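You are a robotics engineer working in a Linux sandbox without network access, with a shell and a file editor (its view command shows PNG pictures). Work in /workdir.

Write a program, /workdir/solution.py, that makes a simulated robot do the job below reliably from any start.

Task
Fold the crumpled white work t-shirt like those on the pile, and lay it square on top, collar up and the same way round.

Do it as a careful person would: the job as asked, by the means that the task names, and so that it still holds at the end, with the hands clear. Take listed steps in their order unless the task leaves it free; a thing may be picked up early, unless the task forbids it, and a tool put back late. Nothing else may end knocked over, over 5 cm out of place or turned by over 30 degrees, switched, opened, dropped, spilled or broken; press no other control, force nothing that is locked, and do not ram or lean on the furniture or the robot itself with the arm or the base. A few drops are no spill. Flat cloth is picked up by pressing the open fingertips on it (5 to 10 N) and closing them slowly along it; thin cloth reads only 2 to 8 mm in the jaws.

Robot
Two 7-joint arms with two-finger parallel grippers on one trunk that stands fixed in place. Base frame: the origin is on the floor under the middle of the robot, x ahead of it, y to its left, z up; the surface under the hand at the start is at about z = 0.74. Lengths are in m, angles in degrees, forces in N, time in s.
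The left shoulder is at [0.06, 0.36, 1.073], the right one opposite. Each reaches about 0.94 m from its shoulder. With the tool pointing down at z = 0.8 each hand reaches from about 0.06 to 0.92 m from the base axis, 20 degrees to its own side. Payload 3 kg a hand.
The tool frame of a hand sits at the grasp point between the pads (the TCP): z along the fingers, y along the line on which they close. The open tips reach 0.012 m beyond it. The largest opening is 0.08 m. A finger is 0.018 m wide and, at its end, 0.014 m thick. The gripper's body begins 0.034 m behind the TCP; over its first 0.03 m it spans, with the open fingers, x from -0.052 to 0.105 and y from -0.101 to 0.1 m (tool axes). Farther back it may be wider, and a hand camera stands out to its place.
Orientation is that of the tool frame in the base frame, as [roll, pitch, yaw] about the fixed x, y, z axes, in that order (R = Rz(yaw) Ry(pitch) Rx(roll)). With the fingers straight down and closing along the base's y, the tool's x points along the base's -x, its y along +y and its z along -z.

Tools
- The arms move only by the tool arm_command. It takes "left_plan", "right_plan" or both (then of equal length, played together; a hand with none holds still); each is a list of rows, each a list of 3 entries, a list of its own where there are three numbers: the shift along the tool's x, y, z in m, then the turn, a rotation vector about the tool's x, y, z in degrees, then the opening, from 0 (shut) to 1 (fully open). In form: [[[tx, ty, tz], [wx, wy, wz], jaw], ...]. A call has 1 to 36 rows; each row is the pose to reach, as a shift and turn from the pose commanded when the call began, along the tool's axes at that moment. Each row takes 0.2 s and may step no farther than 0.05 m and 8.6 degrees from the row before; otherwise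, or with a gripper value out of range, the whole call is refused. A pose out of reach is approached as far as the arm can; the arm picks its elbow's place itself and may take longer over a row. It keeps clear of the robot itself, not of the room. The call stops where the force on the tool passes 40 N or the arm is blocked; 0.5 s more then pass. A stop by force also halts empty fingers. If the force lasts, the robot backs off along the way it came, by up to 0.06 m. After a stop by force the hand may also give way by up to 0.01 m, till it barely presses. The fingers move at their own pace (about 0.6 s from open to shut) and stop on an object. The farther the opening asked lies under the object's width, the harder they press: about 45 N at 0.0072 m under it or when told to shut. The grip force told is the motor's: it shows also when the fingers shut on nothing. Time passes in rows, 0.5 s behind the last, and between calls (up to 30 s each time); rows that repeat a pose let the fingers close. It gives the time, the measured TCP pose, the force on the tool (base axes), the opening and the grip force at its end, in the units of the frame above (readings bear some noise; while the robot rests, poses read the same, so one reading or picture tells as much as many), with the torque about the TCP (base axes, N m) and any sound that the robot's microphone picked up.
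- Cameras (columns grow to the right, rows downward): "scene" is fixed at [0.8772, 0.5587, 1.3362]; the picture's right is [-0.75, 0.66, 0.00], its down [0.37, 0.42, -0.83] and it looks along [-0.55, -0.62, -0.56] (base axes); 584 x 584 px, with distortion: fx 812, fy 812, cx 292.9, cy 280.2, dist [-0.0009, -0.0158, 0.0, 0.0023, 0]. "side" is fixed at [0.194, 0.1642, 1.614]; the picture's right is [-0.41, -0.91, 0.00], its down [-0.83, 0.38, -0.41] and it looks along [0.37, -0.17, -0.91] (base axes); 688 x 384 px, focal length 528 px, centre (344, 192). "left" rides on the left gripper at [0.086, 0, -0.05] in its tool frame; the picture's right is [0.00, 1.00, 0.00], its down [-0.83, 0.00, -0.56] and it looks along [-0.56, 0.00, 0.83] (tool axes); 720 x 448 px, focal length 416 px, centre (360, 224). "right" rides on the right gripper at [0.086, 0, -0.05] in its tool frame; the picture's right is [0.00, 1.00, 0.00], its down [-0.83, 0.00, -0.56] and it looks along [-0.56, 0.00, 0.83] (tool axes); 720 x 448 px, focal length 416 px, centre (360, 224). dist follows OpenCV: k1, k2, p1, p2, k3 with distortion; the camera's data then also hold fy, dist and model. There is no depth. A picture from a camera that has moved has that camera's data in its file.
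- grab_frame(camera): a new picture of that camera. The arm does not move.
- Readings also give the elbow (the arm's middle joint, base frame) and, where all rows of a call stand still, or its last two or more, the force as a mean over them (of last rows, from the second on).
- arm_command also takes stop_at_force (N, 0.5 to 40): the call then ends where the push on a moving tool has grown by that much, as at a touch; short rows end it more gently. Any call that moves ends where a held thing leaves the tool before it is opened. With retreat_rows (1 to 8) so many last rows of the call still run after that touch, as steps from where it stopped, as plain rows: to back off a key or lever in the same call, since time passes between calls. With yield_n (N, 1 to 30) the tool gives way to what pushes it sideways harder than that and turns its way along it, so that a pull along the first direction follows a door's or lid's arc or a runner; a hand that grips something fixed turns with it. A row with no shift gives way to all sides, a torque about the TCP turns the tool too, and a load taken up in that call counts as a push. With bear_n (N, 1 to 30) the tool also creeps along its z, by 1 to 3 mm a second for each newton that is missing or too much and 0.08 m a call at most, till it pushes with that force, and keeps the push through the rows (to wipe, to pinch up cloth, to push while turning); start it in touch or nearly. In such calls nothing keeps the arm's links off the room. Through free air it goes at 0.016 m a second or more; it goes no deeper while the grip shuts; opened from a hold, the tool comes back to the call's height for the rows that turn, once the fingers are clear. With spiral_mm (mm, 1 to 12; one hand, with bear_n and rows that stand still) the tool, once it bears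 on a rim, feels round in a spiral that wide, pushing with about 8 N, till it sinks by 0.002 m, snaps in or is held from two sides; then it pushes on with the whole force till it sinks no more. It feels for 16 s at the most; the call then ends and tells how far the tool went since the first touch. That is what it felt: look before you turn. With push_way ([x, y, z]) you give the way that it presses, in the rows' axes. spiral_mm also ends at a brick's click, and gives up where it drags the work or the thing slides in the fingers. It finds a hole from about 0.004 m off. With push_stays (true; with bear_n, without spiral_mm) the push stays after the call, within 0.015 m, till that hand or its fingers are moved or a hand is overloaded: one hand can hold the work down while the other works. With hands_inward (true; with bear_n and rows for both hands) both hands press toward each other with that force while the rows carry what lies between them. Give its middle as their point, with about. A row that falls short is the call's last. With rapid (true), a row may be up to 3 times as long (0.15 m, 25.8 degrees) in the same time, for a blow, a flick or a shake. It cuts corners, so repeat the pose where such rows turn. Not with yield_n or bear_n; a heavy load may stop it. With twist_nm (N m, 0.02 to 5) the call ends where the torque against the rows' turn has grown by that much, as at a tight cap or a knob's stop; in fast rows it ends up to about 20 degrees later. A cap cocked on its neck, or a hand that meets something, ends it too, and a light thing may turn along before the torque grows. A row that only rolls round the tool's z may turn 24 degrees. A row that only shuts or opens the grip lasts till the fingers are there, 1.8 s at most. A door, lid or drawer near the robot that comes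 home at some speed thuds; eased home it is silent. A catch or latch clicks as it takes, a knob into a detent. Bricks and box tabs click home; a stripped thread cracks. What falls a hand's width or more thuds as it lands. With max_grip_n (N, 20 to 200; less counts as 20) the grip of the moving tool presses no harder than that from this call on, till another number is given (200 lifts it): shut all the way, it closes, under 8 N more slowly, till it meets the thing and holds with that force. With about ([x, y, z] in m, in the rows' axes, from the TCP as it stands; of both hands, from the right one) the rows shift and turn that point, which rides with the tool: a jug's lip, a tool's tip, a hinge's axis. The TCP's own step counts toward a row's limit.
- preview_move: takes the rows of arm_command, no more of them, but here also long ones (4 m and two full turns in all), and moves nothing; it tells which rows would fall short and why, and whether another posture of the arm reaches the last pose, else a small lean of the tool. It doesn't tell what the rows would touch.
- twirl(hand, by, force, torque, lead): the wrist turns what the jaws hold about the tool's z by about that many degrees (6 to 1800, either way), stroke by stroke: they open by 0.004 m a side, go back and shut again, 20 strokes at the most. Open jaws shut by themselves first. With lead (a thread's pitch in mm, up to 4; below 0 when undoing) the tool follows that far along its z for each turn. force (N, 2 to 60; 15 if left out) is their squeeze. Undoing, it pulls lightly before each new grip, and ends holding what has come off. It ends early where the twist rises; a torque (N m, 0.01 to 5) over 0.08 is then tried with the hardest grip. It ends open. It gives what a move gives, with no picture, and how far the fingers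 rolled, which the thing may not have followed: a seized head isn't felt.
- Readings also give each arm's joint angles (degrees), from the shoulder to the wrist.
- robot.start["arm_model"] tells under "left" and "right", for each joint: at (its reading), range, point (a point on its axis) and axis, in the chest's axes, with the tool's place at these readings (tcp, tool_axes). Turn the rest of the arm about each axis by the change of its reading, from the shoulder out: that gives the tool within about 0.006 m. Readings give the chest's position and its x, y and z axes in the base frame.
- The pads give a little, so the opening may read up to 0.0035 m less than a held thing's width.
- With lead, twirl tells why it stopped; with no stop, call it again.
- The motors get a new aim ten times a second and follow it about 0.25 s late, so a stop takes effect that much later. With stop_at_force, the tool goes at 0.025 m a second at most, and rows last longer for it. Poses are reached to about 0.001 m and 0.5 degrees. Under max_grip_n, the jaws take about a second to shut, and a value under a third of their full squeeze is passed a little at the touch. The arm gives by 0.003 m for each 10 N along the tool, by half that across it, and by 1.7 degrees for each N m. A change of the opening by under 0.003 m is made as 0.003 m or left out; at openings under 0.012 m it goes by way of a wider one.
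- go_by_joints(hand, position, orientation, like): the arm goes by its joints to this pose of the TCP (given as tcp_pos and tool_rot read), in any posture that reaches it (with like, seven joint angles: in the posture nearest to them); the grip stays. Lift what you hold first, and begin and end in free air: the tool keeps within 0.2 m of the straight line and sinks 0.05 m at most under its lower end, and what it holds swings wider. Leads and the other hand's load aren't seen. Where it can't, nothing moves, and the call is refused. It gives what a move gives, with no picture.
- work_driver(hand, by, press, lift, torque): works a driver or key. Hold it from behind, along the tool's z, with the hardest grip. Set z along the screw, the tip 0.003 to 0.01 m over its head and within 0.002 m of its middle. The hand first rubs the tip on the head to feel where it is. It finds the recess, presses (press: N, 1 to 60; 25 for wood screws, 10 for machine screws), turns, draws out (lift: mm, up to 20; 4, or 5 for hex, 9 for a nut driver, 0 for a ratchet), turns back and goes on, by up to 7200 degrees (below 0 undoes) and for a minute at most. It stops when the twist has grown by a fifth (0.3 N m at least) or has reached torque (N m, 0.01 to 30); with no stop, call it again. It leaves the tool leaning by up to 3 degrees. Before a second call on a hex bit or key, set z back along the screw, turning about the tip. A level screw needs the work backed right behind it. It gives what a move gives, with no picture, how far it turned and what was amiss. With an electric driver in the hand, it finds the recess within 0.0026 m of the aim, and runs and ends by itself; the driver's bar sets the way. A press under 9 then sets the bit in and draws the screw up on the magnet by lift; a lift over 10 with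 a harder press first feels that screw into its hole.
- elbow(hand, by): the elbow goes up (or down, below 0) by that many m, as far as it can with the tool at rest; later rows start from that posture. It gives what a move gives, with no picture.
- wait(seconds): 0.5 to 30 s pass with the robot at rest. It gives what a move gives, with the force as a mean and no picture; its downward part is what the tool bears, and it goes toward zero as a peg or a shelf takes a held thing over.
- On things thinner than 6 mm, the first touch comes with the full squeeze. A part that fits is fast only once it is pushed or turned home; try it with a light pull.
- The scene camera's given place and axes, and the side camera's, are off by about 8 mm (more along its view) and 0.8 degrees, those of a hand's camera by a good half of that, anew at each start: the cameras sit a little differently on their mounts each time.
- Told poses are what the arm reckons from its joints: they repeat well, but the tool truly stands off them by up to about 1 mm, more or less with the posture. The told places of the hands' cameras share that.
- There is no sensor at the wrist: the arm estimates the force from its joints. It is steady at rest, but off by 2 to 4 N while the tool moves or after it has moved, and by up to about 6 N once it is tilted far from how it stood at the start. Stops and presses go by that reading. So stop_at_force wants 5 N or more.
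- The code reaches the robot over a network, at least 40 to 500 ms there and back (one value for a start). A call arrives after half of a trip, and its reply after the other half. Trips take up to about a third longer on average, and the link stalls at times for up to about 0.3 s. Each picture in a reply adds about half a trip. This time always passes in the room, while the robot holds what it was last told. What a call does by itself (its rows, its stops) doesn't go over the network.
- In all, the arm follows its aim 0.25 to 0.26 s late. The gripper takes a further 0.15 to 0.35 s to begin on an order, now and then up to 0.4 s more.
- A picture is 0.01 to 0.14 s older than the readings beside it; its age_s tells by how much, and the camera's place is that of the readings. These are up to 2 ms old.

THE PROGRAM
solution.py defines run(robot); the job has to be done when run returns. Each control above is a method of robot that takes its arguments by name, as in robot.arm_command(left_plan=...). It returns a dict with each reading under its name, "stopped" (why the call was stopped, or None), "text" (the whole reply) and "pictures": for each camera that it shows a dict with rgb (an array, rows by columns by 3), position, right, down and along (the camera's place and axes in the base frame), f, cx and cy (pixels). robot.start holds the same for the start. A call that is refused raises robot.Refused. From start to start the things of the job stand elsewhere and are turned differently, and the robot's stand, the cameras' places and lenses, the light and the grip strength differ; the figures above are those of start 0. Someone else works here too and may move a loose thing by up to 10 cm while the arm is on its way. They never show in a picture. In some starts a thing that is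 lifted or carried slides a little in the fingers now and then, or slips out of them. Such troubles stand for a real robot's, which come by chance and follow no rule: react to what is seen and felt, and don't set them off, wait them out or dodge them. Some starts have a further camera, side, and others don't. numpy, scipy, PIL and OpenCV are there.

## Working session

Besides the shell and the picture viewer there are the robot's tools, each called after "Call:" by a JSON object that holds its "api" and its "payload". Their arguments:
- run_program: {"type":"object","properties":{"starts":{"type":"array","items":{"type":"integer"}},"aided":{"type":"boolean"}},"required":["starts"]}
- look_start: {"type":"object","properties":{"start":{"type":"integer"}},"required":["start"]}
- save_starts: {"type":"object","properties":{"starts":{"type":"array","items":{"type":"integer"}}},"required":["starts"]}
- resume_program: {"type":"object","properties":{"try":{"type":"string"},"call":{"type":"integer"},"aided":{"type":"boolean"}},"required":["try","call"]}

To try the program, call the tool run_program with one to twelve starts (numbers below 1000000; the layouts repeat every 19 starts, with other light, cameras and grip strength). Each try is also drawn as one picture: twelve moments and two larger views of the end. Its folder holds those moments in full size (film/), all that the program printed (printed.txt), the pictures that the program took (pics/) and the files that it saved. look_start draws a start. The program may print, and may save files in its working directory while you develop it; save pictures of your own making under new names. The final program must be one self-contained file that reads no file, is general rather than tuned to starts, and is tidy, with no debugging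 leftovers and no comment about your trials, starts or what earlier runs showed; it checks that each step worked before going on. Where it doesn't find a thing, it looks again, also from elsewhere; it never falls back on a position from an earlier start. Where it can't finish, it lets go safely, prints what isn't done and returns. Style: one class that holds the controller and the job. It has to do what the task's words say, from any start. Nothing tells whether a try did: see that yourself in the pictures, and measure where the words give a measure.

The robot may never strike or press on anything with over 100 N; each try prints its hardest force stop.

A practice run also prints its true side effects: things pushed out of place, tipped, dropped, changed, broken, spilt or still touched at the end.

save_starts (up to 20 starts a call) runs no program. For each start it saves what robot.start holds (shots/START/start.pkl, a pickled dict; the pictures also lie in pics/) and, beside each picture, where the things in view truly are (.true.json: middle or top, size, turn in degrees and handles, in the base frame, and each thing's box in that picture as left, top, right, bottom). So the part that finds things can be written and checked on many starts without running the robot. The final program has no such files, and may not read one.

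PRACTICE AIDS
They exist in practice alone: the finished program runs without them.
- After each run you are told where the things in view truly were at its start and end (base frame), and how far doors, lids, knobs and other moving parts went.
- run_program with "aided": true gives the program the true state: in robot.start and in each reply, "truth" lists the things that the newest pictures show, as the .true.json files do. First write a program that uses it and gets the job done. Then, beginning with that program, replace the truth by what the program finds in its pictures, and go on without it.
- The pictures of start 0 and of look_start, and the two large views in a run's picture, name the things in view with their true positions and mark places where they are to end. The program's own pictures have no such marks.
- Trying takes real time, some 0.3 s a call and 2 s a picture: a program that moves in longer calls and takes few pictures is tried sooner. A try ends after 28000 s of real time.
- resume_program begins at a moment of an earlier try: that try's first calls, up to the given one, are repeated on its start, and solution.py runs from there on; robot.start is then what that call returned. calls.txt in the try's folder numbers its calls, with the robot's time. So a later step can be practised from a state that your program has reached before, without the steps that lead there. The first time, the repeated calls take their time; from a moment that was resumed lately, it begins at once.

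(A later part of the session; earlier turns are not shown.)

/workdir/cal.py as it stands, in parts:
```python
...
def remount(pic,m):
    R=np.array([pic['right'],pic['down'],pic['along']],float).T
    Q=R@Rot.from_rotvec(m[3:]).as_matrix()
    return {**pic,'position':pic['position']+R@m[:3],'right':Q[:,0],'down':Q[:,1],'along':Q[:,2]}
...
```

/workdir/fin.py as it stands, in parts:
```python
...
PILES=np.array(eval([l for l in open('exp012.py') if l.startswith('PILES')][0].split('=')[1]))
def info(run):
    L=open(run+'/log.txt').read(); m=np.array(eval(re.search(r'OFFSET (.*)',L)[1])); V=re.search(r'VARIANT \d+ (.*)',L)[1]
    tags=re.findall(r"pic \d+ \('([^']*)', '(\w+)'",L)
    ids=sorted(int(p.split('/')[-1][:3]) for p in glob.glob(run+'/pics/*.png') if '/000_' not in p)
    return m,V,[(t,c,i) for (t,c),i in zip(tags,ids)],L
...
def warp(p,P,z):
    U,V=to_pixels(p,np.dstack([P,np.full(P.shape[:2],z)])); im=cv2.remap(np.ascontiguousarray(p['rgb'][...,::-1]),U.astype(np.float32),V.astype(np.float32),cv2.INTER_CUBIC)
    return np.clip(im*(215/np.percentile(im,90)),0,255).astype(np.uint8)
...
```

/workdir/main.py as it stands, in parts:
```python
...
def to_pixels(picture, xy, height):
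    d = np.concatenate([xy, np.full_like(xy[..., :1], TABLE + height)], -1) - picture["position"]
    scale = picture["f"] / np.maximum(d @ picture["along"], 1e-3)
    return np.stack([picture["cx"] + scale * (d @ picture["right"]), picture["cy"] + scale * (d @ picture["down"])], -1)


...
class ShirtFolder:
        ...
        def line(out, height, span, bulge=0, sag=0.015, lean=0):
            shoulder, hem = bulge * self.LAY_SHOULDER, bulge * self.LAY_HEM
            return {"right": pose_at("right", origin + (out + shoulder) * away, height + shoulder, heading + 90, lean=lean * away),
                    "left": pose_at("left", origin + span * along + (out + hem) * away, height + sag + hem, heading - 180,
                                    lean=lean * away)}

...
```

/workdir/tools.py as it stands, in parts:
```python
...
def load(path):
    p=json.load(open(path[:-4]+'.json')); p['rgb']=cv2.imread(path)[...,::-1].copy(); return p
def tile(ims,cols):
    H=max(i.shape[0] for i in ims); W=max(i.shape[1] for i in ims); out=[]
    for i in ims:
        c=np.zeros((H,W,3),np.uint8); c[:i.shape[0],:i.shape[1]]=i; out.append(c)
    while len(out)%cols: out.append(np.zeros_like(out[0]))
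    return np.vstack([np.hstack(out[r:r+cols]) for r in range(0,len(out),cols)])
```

View /workdir/v/a.jpg

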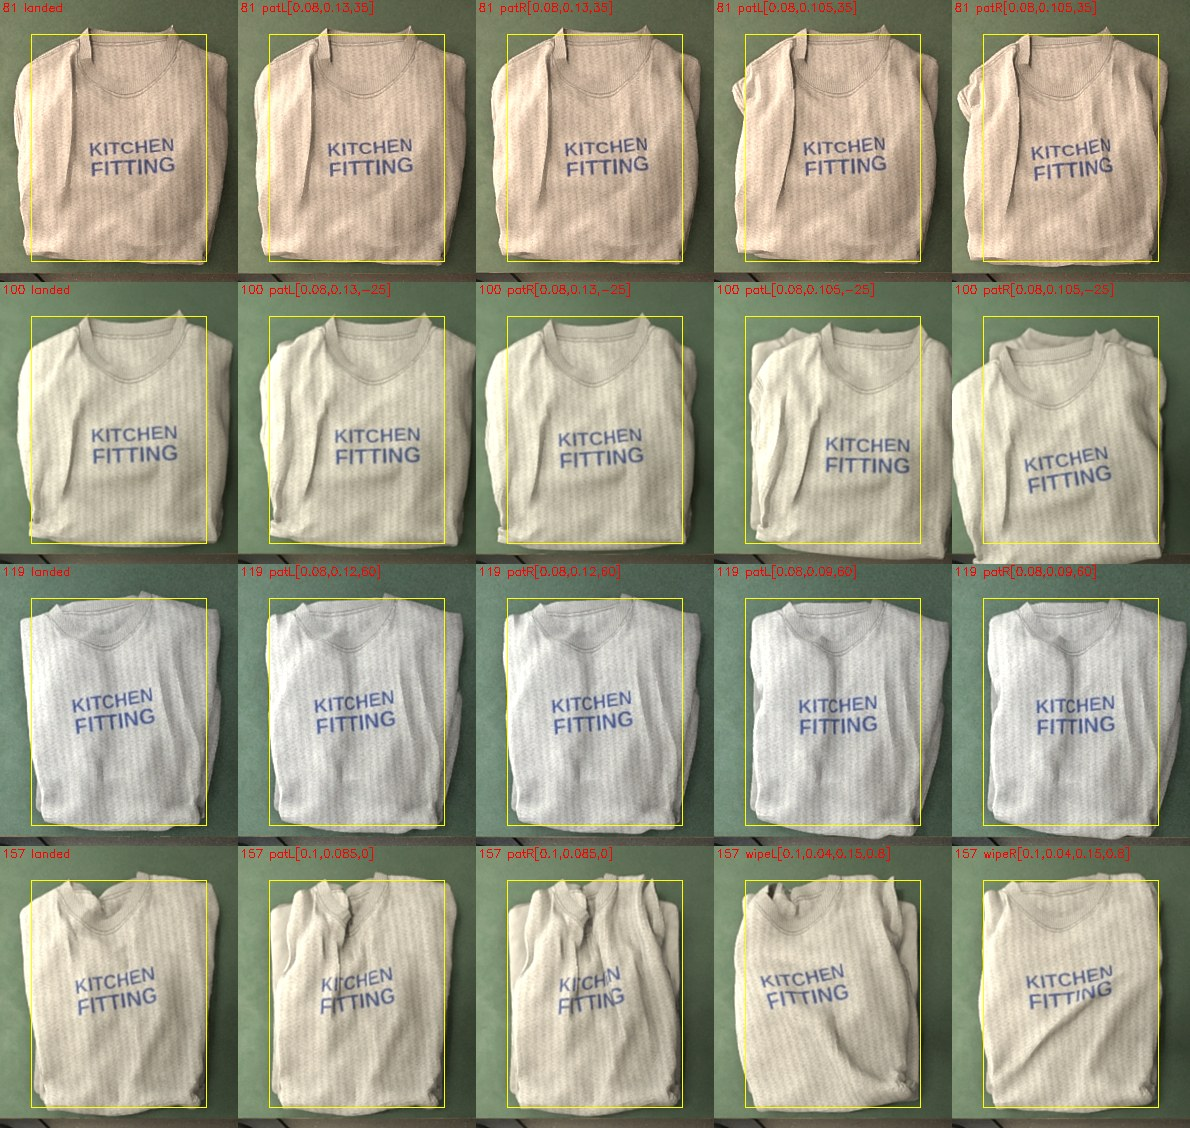

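View /workdir/v/b.jpg

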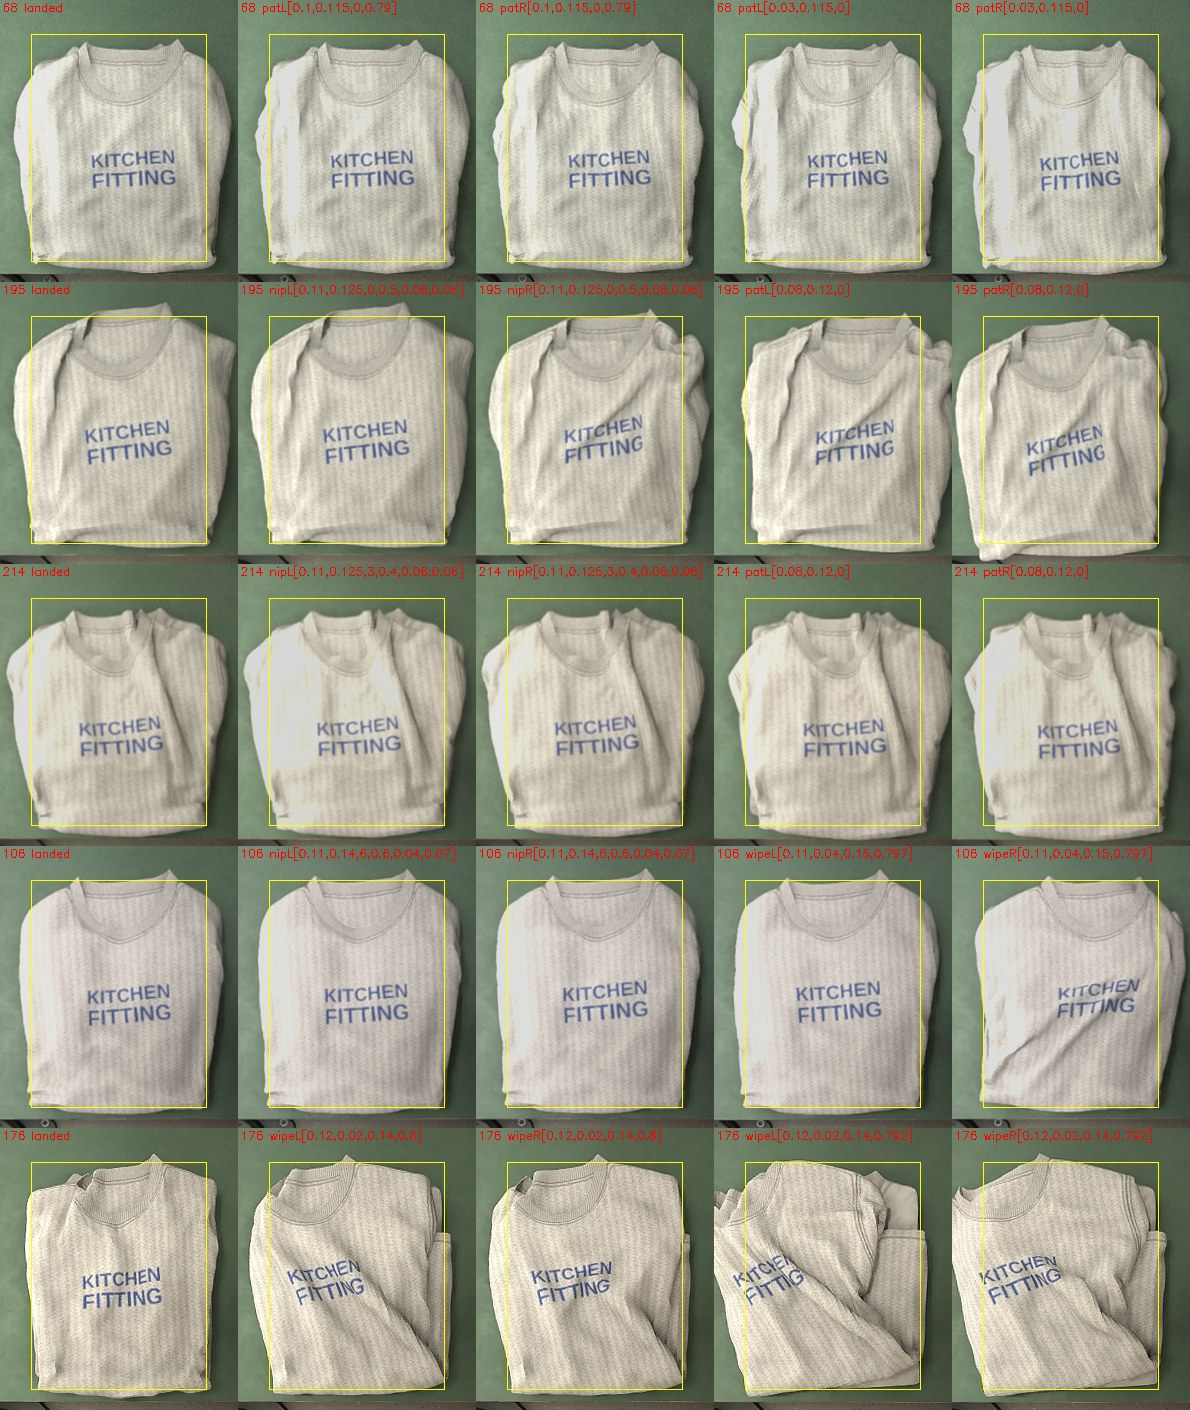

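View /workdir/v/c.jpg

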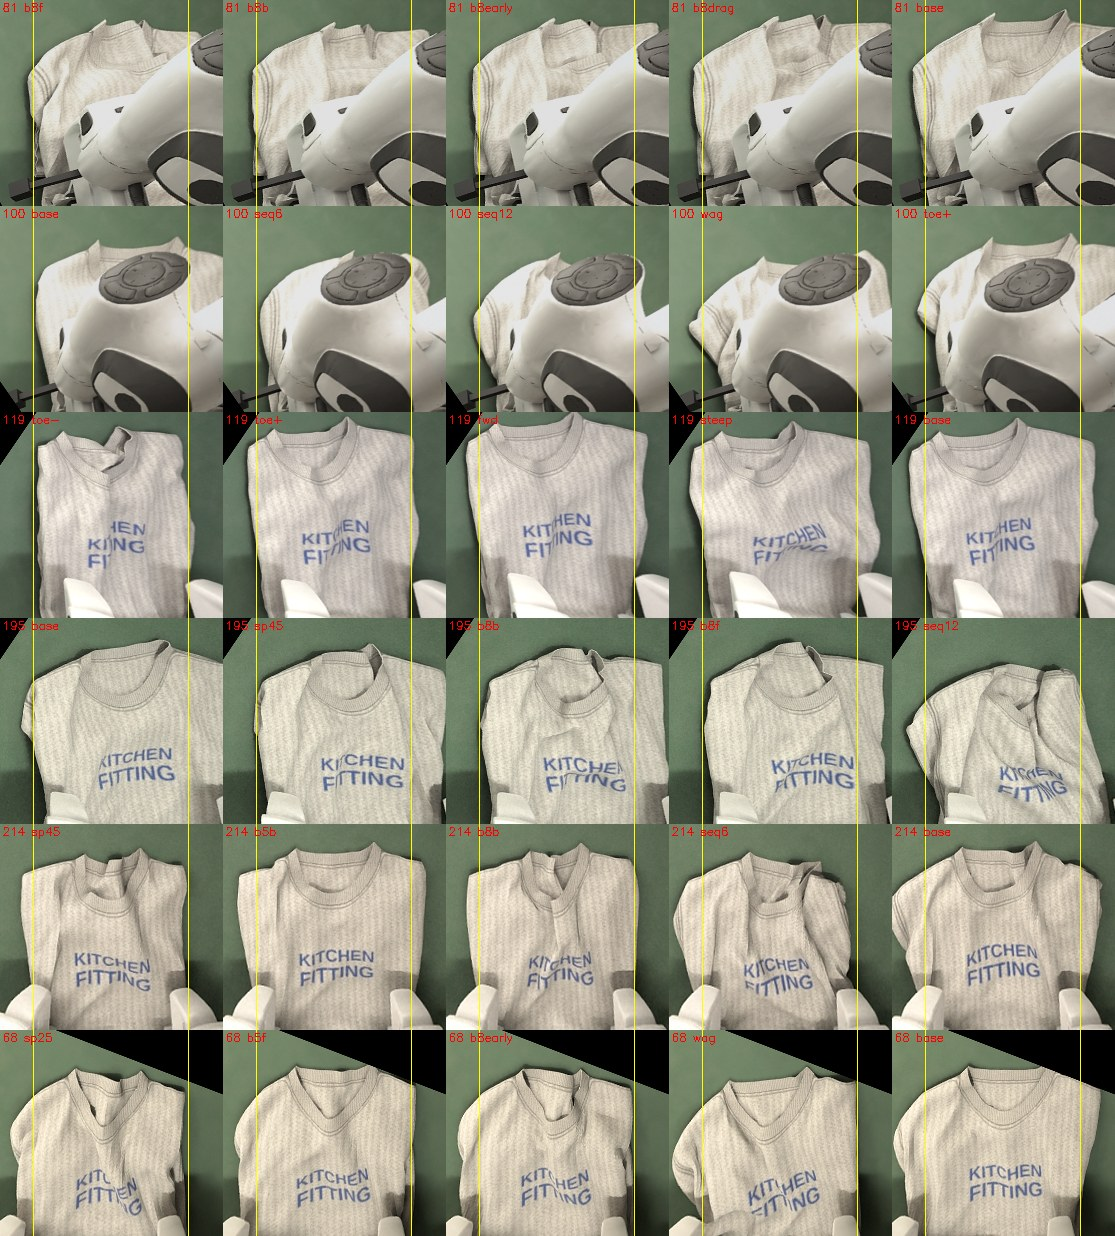

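```bash
cd /workdir; python res.py l 016 5 138 157 176 87 106; cp v/o.jpg v/a.jpg; python res.py h 016 5 119 176 106 214; cp v/o.jpg v/b.jpg; grep -H STRIP runs/016_*/log.txt; which gcc g++ cc clang tcc rustc; python -c "import numba" ; python -c "import mujoco"; nproc; free -g
```

```text
runs/016_start100/log.txt:STRIP [0.6093, 0.1786] 100.6 0.299 0.694
runs/016_start106/log.txt:STRIP [0.5998, 0.1791] 102.4 0.283 0.696
runs/016_start119/log.txt:STRIP [0.5922, 0.1521] 103.2 0.251 0.661
runs/016_start138/log.txt:STRIP [0.6006, 0.18] 101.1 0.284 0.685
runs/016_start157/log.txt:STRIP [0.5951, 0.1616] 103.0 0.257 0.676
runs/016_start176/log.txt:STRIP [0.6005, 0.1574] 101.0 0.283 0.68
runs/016_start195/log.txt:STRIP [0.612, 0.1581] 100.8 0.285 0.69
runs/016_start214/log.txt:STRIP [0.5934, 0.1747] 100.2 0.266 0.701
runs/016_start62/log.txt:STRIP [0.6009, 0.1767] 100.9 0.28 0.701
runs/016_start68/log.txt:STRIP [0.6061, 0.1833] 99.5 0.289 0.696
runs/016_start81/log.txt:STRIP [0.6028, 0.1671] 102.2 0.289 0.69
runs/016_start87/log.txt:STRIP [0.6053, 0.1664] 100.6 0.279 0.708
2
               total        used        free      shared  buff/cache   available
Mem:               3           0           3           0           0           3
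Swap:              0           0           0which: no gcc in (/usr/local/sbin:/usr/local/bin:/usr/sbin:/usr/bin:/sbin:/bin)
which: no g++ in (/usr/local/sbin:/usr/local/bin:/usr/sbin:/usr/bin:/sbin:/bin)
which: no cc in (/usr/local/sbin:/usr/local/bin:/usr/sbin:/usr/bin:/sbin:/bin)
which: no clang in (/usr/local/sbin:/usr/local/bin:/usr/sbin:/usr/bin:/sbin:/bin)
which: no tcc in (/usr/local/sbin:/usr/local/bin:/usr/sbin:/usr/bin:/sbin:/bin)
which: no rustc in (/usr/local/sbin:/usr/local/bin:/usr/sbin:/usr/bin:/sbin:/bin)
Traceback (most recent call last):
  File "<string>", line 1, in <module>
    import numba
ModuleNotFoundError: No module named 'numba'
```

View /workdir/v/a.jpg

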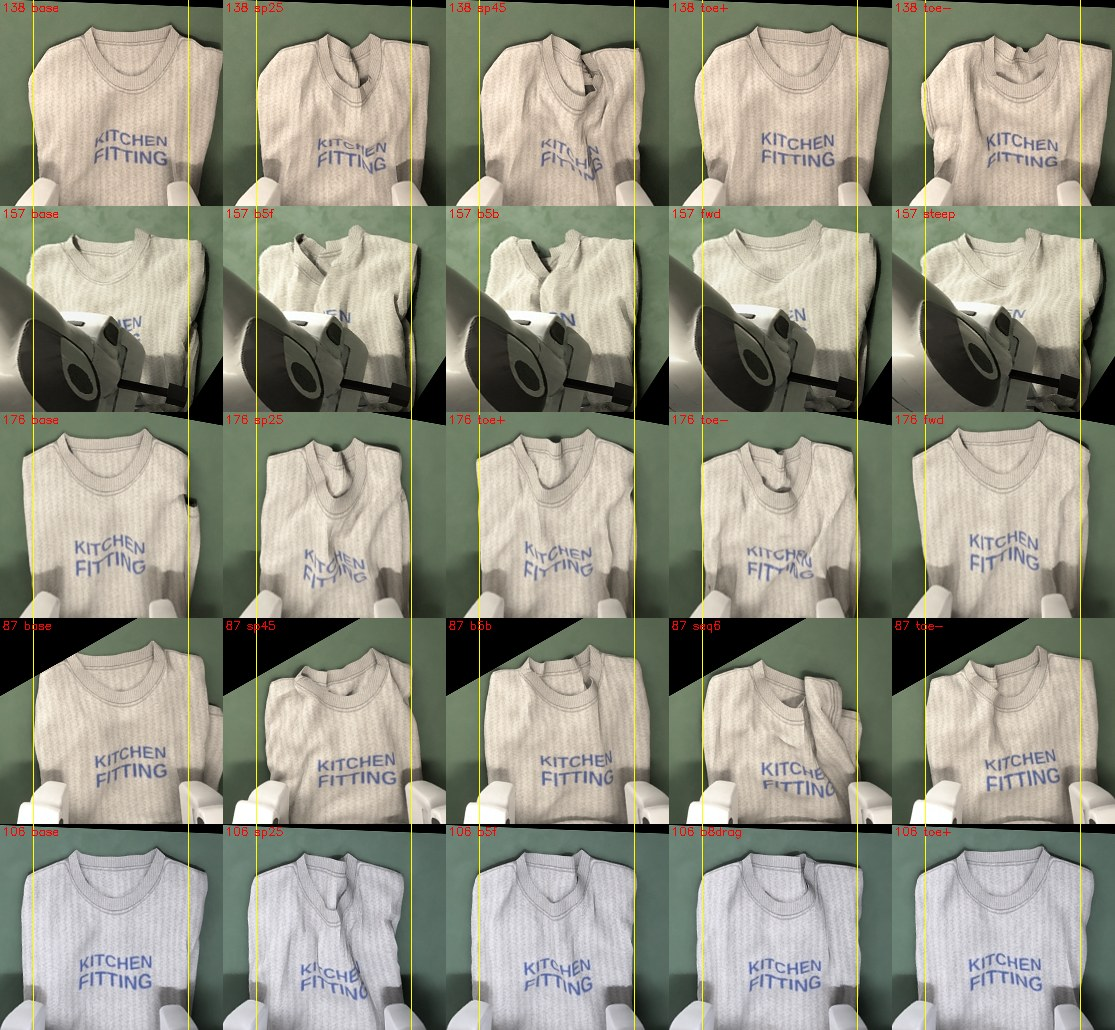

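View /workdir/v/b.jpg

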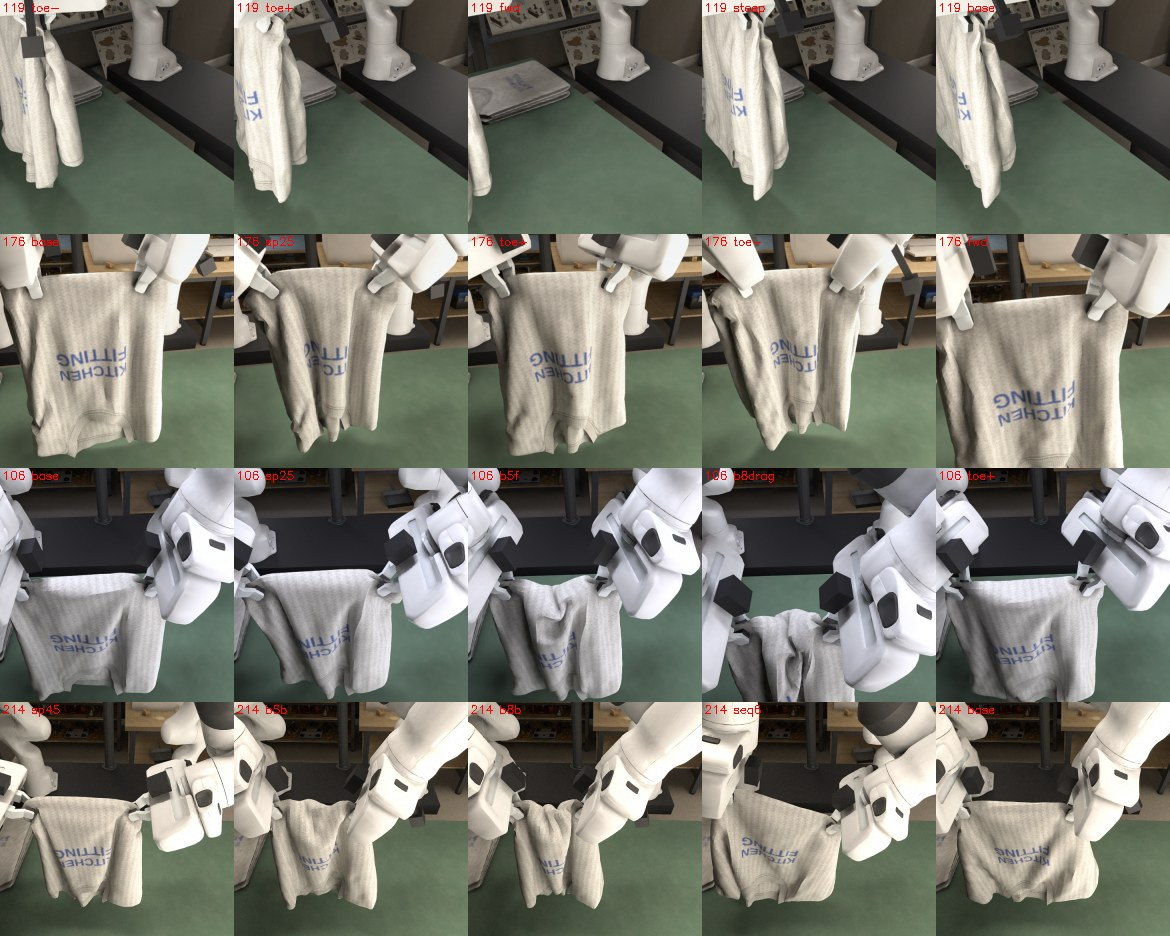

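```bash
cd /workdir; grep -h -E "passed its limit" runs/016_*/log.txt | sed 's/.*| r //' ; ls runs/016_start119/film runs/016_start87/film; python - <<'EOF'
import cv2,glob,numpy as np,tools,pickle
from res import *
ims=[]
for run,k in(('runs/016_start119',0),('runs/016_start87',0)):
    m,V,S,L=info(run); ims.append(np.ascontiguousarray(pic(run,S[0][2])['rgb'][...,::-1]))
f=sorted(glob.glob('runs/016_start119/film/*'))[-2]; a=cv2.imread(f); print(a.shape)
ims.append(cv2.resize(a,(720,448)))
f=sorted(glob.glob('runs/016_start138/film/*'))[-1]; a=cv2.imread(f); ims.append(cv2.resize(a,(720,448)))
cv2.imwrite('v/o.jpg',tools.tile(ims,2),[1,85])
s=pickle.load(open('shots/62/start.pkl','rb'))
for h in('left','right'): print([j['range'] for j in s['arm_model'][h]['joints']] if 'joints' in s['arm_model'][h] else s['arm_model'][h].keys())
EOF
cat kin.py gap.py
```

```text
[0.543, -0.637, 0.9797] F=[-0.3, 0.5, 1.3] w=0.0799 g=0.1 q=[-49, 33, 7, 91, 34, 101, 35]
[0.5437, -0.6369, 0.973] F=[0.0, 1.5, 1.7] w=0.0799 g=0.0 q=[-49, 33, 7, 91, 34, 100, 34]
[0.5383, -0.6382, 0.9867] F=[0.2, 0.3, 2.0] w=0.0799 g=0.1 q=[-53, 31, 11, 93, 32, 100, 34]
[0.54, -0.6376, 0.9725] F=[0.1, 0.6, 1.6] w=0.0799 g=0.2 q=[-52, 33, 11, 92, 32, 99, 35]
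[0.6608, -0.6385, 0.8682] F=[1.0, 2.4, 3.0] w=0.024 g=0.0 q=[-81, 77, 80, 95, -77, 80, -77]
[0.6599, -0.6357, 0.8691] F=[0.2, 1.6, 1.3] w=0.04 g=0.0 q=[-81, 77, 80, 95, -77, 80, -77]
[0.6606, -0.6395, 0.8694] F=[2.1, 2.9, 3.0] w=0.0155 g=0.1 q=[3, 39, -32, 100, 25, 49, -128]
[0.6035, -0.6144, 0.992] F=[-0.6, 2.4, -2.7] w=0.0 g=21.6 q=[116, -24, -139, 104, -3, 66, -109]
runs/016_start119/film:
00_0s.png
01_22s.png
02_40s.png
03_60s.png
04_69s.png
05_80s.png
06_91s.png
07_96s.png
08_106s.png
09_122s.png
10_144s.png
11_170s.png

runs/016_start87/film:
00_0s.png
01_24s.png
02_46s.png
03_63s.png
04_75s.png
05_81s.png
06_92s.png
07_98s.png
08_109s.png
09_130s.png
10_158s.png
11_180s.png
(400, 640, 3)
dict_keys(['at', 'range', 'point', 'axis', 'slides', 'tcp', 'tool_axes'])
dict_keys(['at', 'range', 'point', 'axis', 'slides', 'tcp', 'tool_axes'])
import numpy as np, pickle
from scipy.spatial.transform import Rotation as Rot
from scipy.optimize import least_squares
S=pickle.load(open('/workdir/shots/0/start.pkl','rb'))
M=S['arm_model']; CH=np.array([0,0,1.073])
def fk(hand,q):
    m=M[hand]; R=np.eye(3); t=np.zeros(3); pts=[]
    for i in range(7):
        a=np.array(m['axis'][i]); a/=np.linalg.norm(a); p=np.array(m['point'][i])
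        pts.append(R@p+t+CH)
        Ri=Rot.from_rotvec(a*np.radians(q[i]-m['at'][i])).as_matrix()
        t=t+R@(p-Ri@p); R=R@Ri
    return R@np.array(m['tcp'])+t+CH, R@np.array(m['tool_axes']).T, pts
def ik(hand,pos,R,q0=None):
    m=M[hand]; q0=np.array(m['at'] if q0 is None else q0,float); rg=np.array(m['range'])
    def f(q):
        p,Rq,_=fk(hand,q); return np.r_[p-pos,0.3*Rot.from_matrix(Rq@R.T).as_rotvec(),1e-5*(q-q0)]
    r=least_squares(f,np.clip(q0,rg[:,0]+.1,rg[:,1]-.1),bounds=(rg[:,0],rg[:,1]))
    return r.x,np.linalg.norm(r.fun[:6])
DOWN=np.diag([-1.,1,-1])
def ori(yaw=0,pitch=0,roll=0):
    # pitch>0: fingertips point along the hand's forward way
    return Rot.from_euler('ZYX',[yaw,-pitch,roll],degrees=True).as_matrix()@DOWN
if __name__=='__main__':
    for z in (0.75,0.85,1.0,1.15,1.3,1.4,1.5):
        row=[]
        for pitch in (-34,-15,0,15,30,45,60,90):
            lo,hi=0.3,1.1
            for _ in range(8):
                mid=(lo+hi)/2
                q,e=ik('left',np.array([0.06+mid,0.36,z]),ori(0,pitch))
                if e<0.001: lo=mid
                else: hi=mid
            row.append(f'{pitch}:{lo:.3f}')
        print(z,row)
import kin,numpy as np
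def chain(h,q):
    p,R,pts=kin.fk(h,q); return np.array(pts+[p-0.10*R[:,2],p])
def gaps(ql,qr):
    A,B=chain('left',ql),chain('right',qr); t=np.linspace(0,1,12)[:,None]; out=[]
    for i in range(8):
        for j in range(8):
            a=A[i]+(A[i+1]-A[i])*t; b=B[j]+(B[j+1]-B[j])*t
            out.append((round(float(np.linalg.norm(a[:,None]-b,axis=2).min()),3),i,j))
    return sorted(out)
if __name__=='__main__':
    ql,qr=[54.2, 72.7, 43.7, 48.6, -43.6, 56.8, -3.0],[-13.0, -0.7, -38.4, 152.8, -2.7, 44.4, -139.1]
    print(chain('left',ql).round(3),chain('right',qr).round(3)); print(gaps(ql,qr)[:14])
    import re,glob
    for f in sorted(glob.glob('runs/01[12]_*/log.txt')):
        L=[l for l in open(f) if '] lay' in l]
        if len(L)<2: continue
        q=[eval(x) for x in re.findall(r'q=(\[.*?\])',L[-1])]
        g=gaps(*q); print(f[5:-8],re.findall(r'\| l (\[.*?\])',L[-1])[0],[x for x in g if x[1]<7 or x[2]<7][:2],[x for x in g if x[2]<4][:1],'STOP' if 'stopped' in L[-1] else '')
```

View /workdir/v/o.jpg

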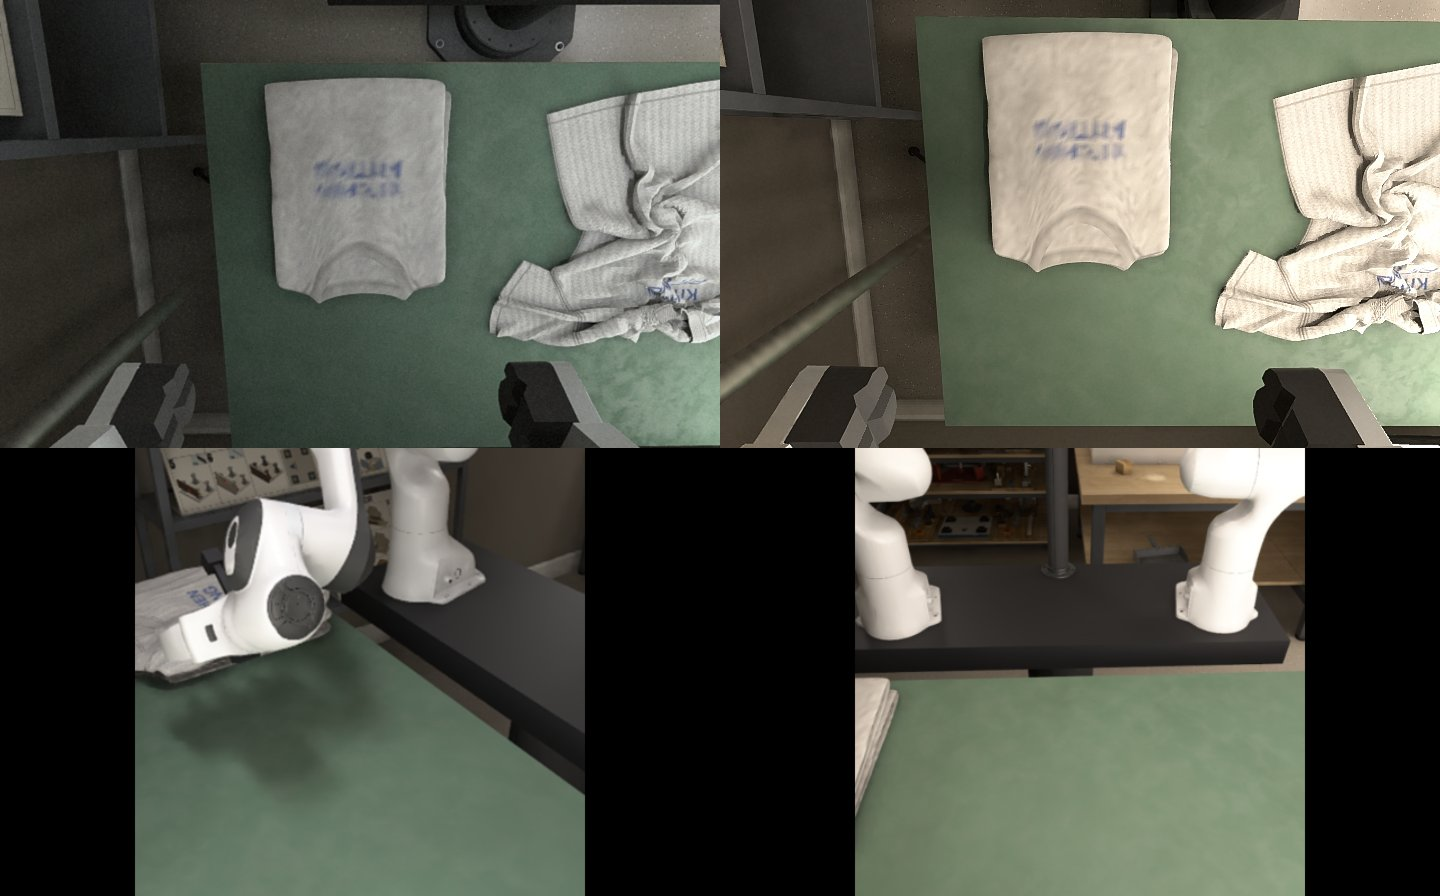

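```bash
cd /workdir; cat > pole.py <<'EOF'
from res import *
ims=[]
for run in ['016_start119','016_start87','013_start38','013_start39','013_start41','013_start42','013_start44','013_start45','013_start47','013_start50','013_start52','013_start48']:
    run='runs/'+run; m,V,S,L=info(run); n=int(run.split('start')[1])%19
    P=[remount(pic(run,i),m) for t,c,i in S if c=='right' and 'look_at' in t][:2]+[remount(pic(run,S[-1][2]),m)]
    res=0.003; a,b=np.meshgrid(np.arange(0.5,-0.3,-res),np.arange(0.0,-0.6,-res),indexing='ij')
    w=[warp(p,PILES[n]+np.dstack([a,b]),0.9).mean(-1) for p in (P[0],P[-1],P[1])]
    im=np.clip(np.dstack(w)*1.8,0,255).astype(np.uint8)
    for y in(0.225,0.3,0.4): cv2.line(im,(int(y/res),0),(int(y/res),6),(0,255,255),1)
    for x in(0,0.1,0.2,0.3): cv2.line(im,(190,int((0.5-x)/res)),(200,int((0.5-x)/res)),(0,255,255),1)
    cv2.putText(im,'L%d'%n,(2,11),0,0.4,(0,0,255),1); ims.append(im)
cv2.imwrite('v/o.jpg',tools.tile(ims,6),[1,88])
EOF
python pole.py
```

```text
/workdir/fin.py:14: RuntimeWarning: divide by zero encountered in scalar divide
  return np.clip(im*(215/np.percentile(im,90)),0,255).astype(np.uint8)
/workdir/fin.py:14: RuntimeWarning: invalid value encountered in multiply
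  return np.clip(im*(215/np.percentile(im,90)),0,255).astype(np.uint8)
/workdir/fin.py:14: RuntimeWarning: invalid value encountered in cast
  return np.clip(im*(215/np.percentile(im,90)),0,255).astype(np.uint8)
```

View /workdir/v/o.jpg

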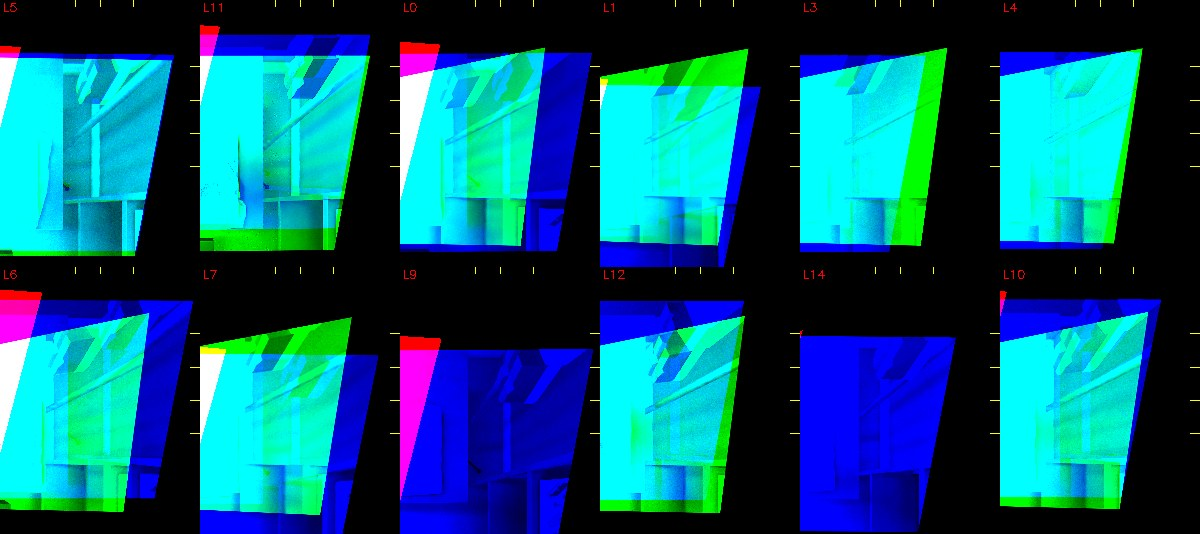

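```bash
cd /workdir; cat > pole.py <<'EOF'
from res import *
rows=[]
for run in ['016_start119','016_start87','013_start38','013_start39','013_start41','013_start42','013_start44','013_start45','013_start47','013_start50','013_start52','013_start48']:
    run='runs/'+run; m,V,S,L=info(run); n=int(run.split('start')[1])%19
    p=remount(pic(run,S[0][2]),m); c=p['position'][:2]-PILES[n]
    g=cv2.GaussianBlur(p['rgb'].astype(np.float32),(0,0),1.5); gr=(g[...,1]-0.5*g[...,0]-0.5*g[...,2])/(g.mean(-1)+5)
    best=[]
    for az in np.arange(-85,-10,0.5):
        u=np.array([np.cos(np.radians(az)),np.sin(np.radians(az))]); r=np.linspace(0.35,0.9,60)
        def line(a):
            u=np.array([np.cos(np.radians(a)),np.sin(np.radians(a))]); Q=p['position'][:2]+r[:,None]*u
            U,W=to_pixels(p,np.c_[Q,np.full(60,0.74)][None]); ok=(U[0]>2)&(U[0]<717)&(W[0]>2)&(W[0]<360)&(Q[:,1]<PILES[n][1]-0.25)
            return np.median(gr[W[0][ok].astype(int),U[0][ok].astype(int)]) if ok.sum()>8 else np.nan
        best.append((np.nan_to_num(line(az)-max(line(az-3.5),line(az+3.5)),nan=-1),az))
    s,az=max(best); print(n,c.round(3),az,round(float(s),3)); rows.append([*c,az,s])
R=np.array(rows); R=R[R[:,3]>0.02]; N=np.c_[-np.sin(np.radians(R[:,2])),np.cos(np.radians(R[:,2]))]
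x=np.linalg.lstsq(N,(N*R[:,:2]).sum(1),rcond=None)[0]; print(x,(N@x-(N*R[:,:2]).sum(1)).round(3))
print([ (h,__import__('kin').M[h]['range']) for h in('left','right')])
EOF
python pole.py
```

```text
5 [-0.103 -0.003] -47.5 0.053
11 [-0.048 -0.008] -53.0 0.059
0 [-0.102 -0.054] -42.0 0.068
1 [-0.202  0.046] -43.0 0.021
3 [-0.104  0.144] -58.0 0.055
4 [-0.102  0.1  ] -55.5 0.065
6 [-0.052 -0.057] -48.5 0.054
7 [-0.2   -0.006] -40.0 0.02
9 [-0.194 -0.06 ] -34.5 0.016
12 [-0.05   0.099] -61.5 0.076
14 [-0.146  0.048] -48.0 0.064
10 [-0.049  0.046] -58.0 0.057
[ 0.17783146 -0.31214796] [-0.002 -0.002 -0.004 -0.003 -0.003 -0.003  0.003  0.008  0.004  0.
  0.003]
[('left', [[-164.0, 164.0], [-99.0, 99.0], [-164.0, 164.0], [6.0, 174.0], [-164.0, 164.0], [-33.0, 179.0], [-209.0, 119.0]]), ('right', [[-164.0, 164.0], [-99.0, 99.0], [-164.0, 164.0], [6.0, 174.0], [-164.0, 164.0], [-33.0, 179.0], [-209.0, 119.0]])]
```

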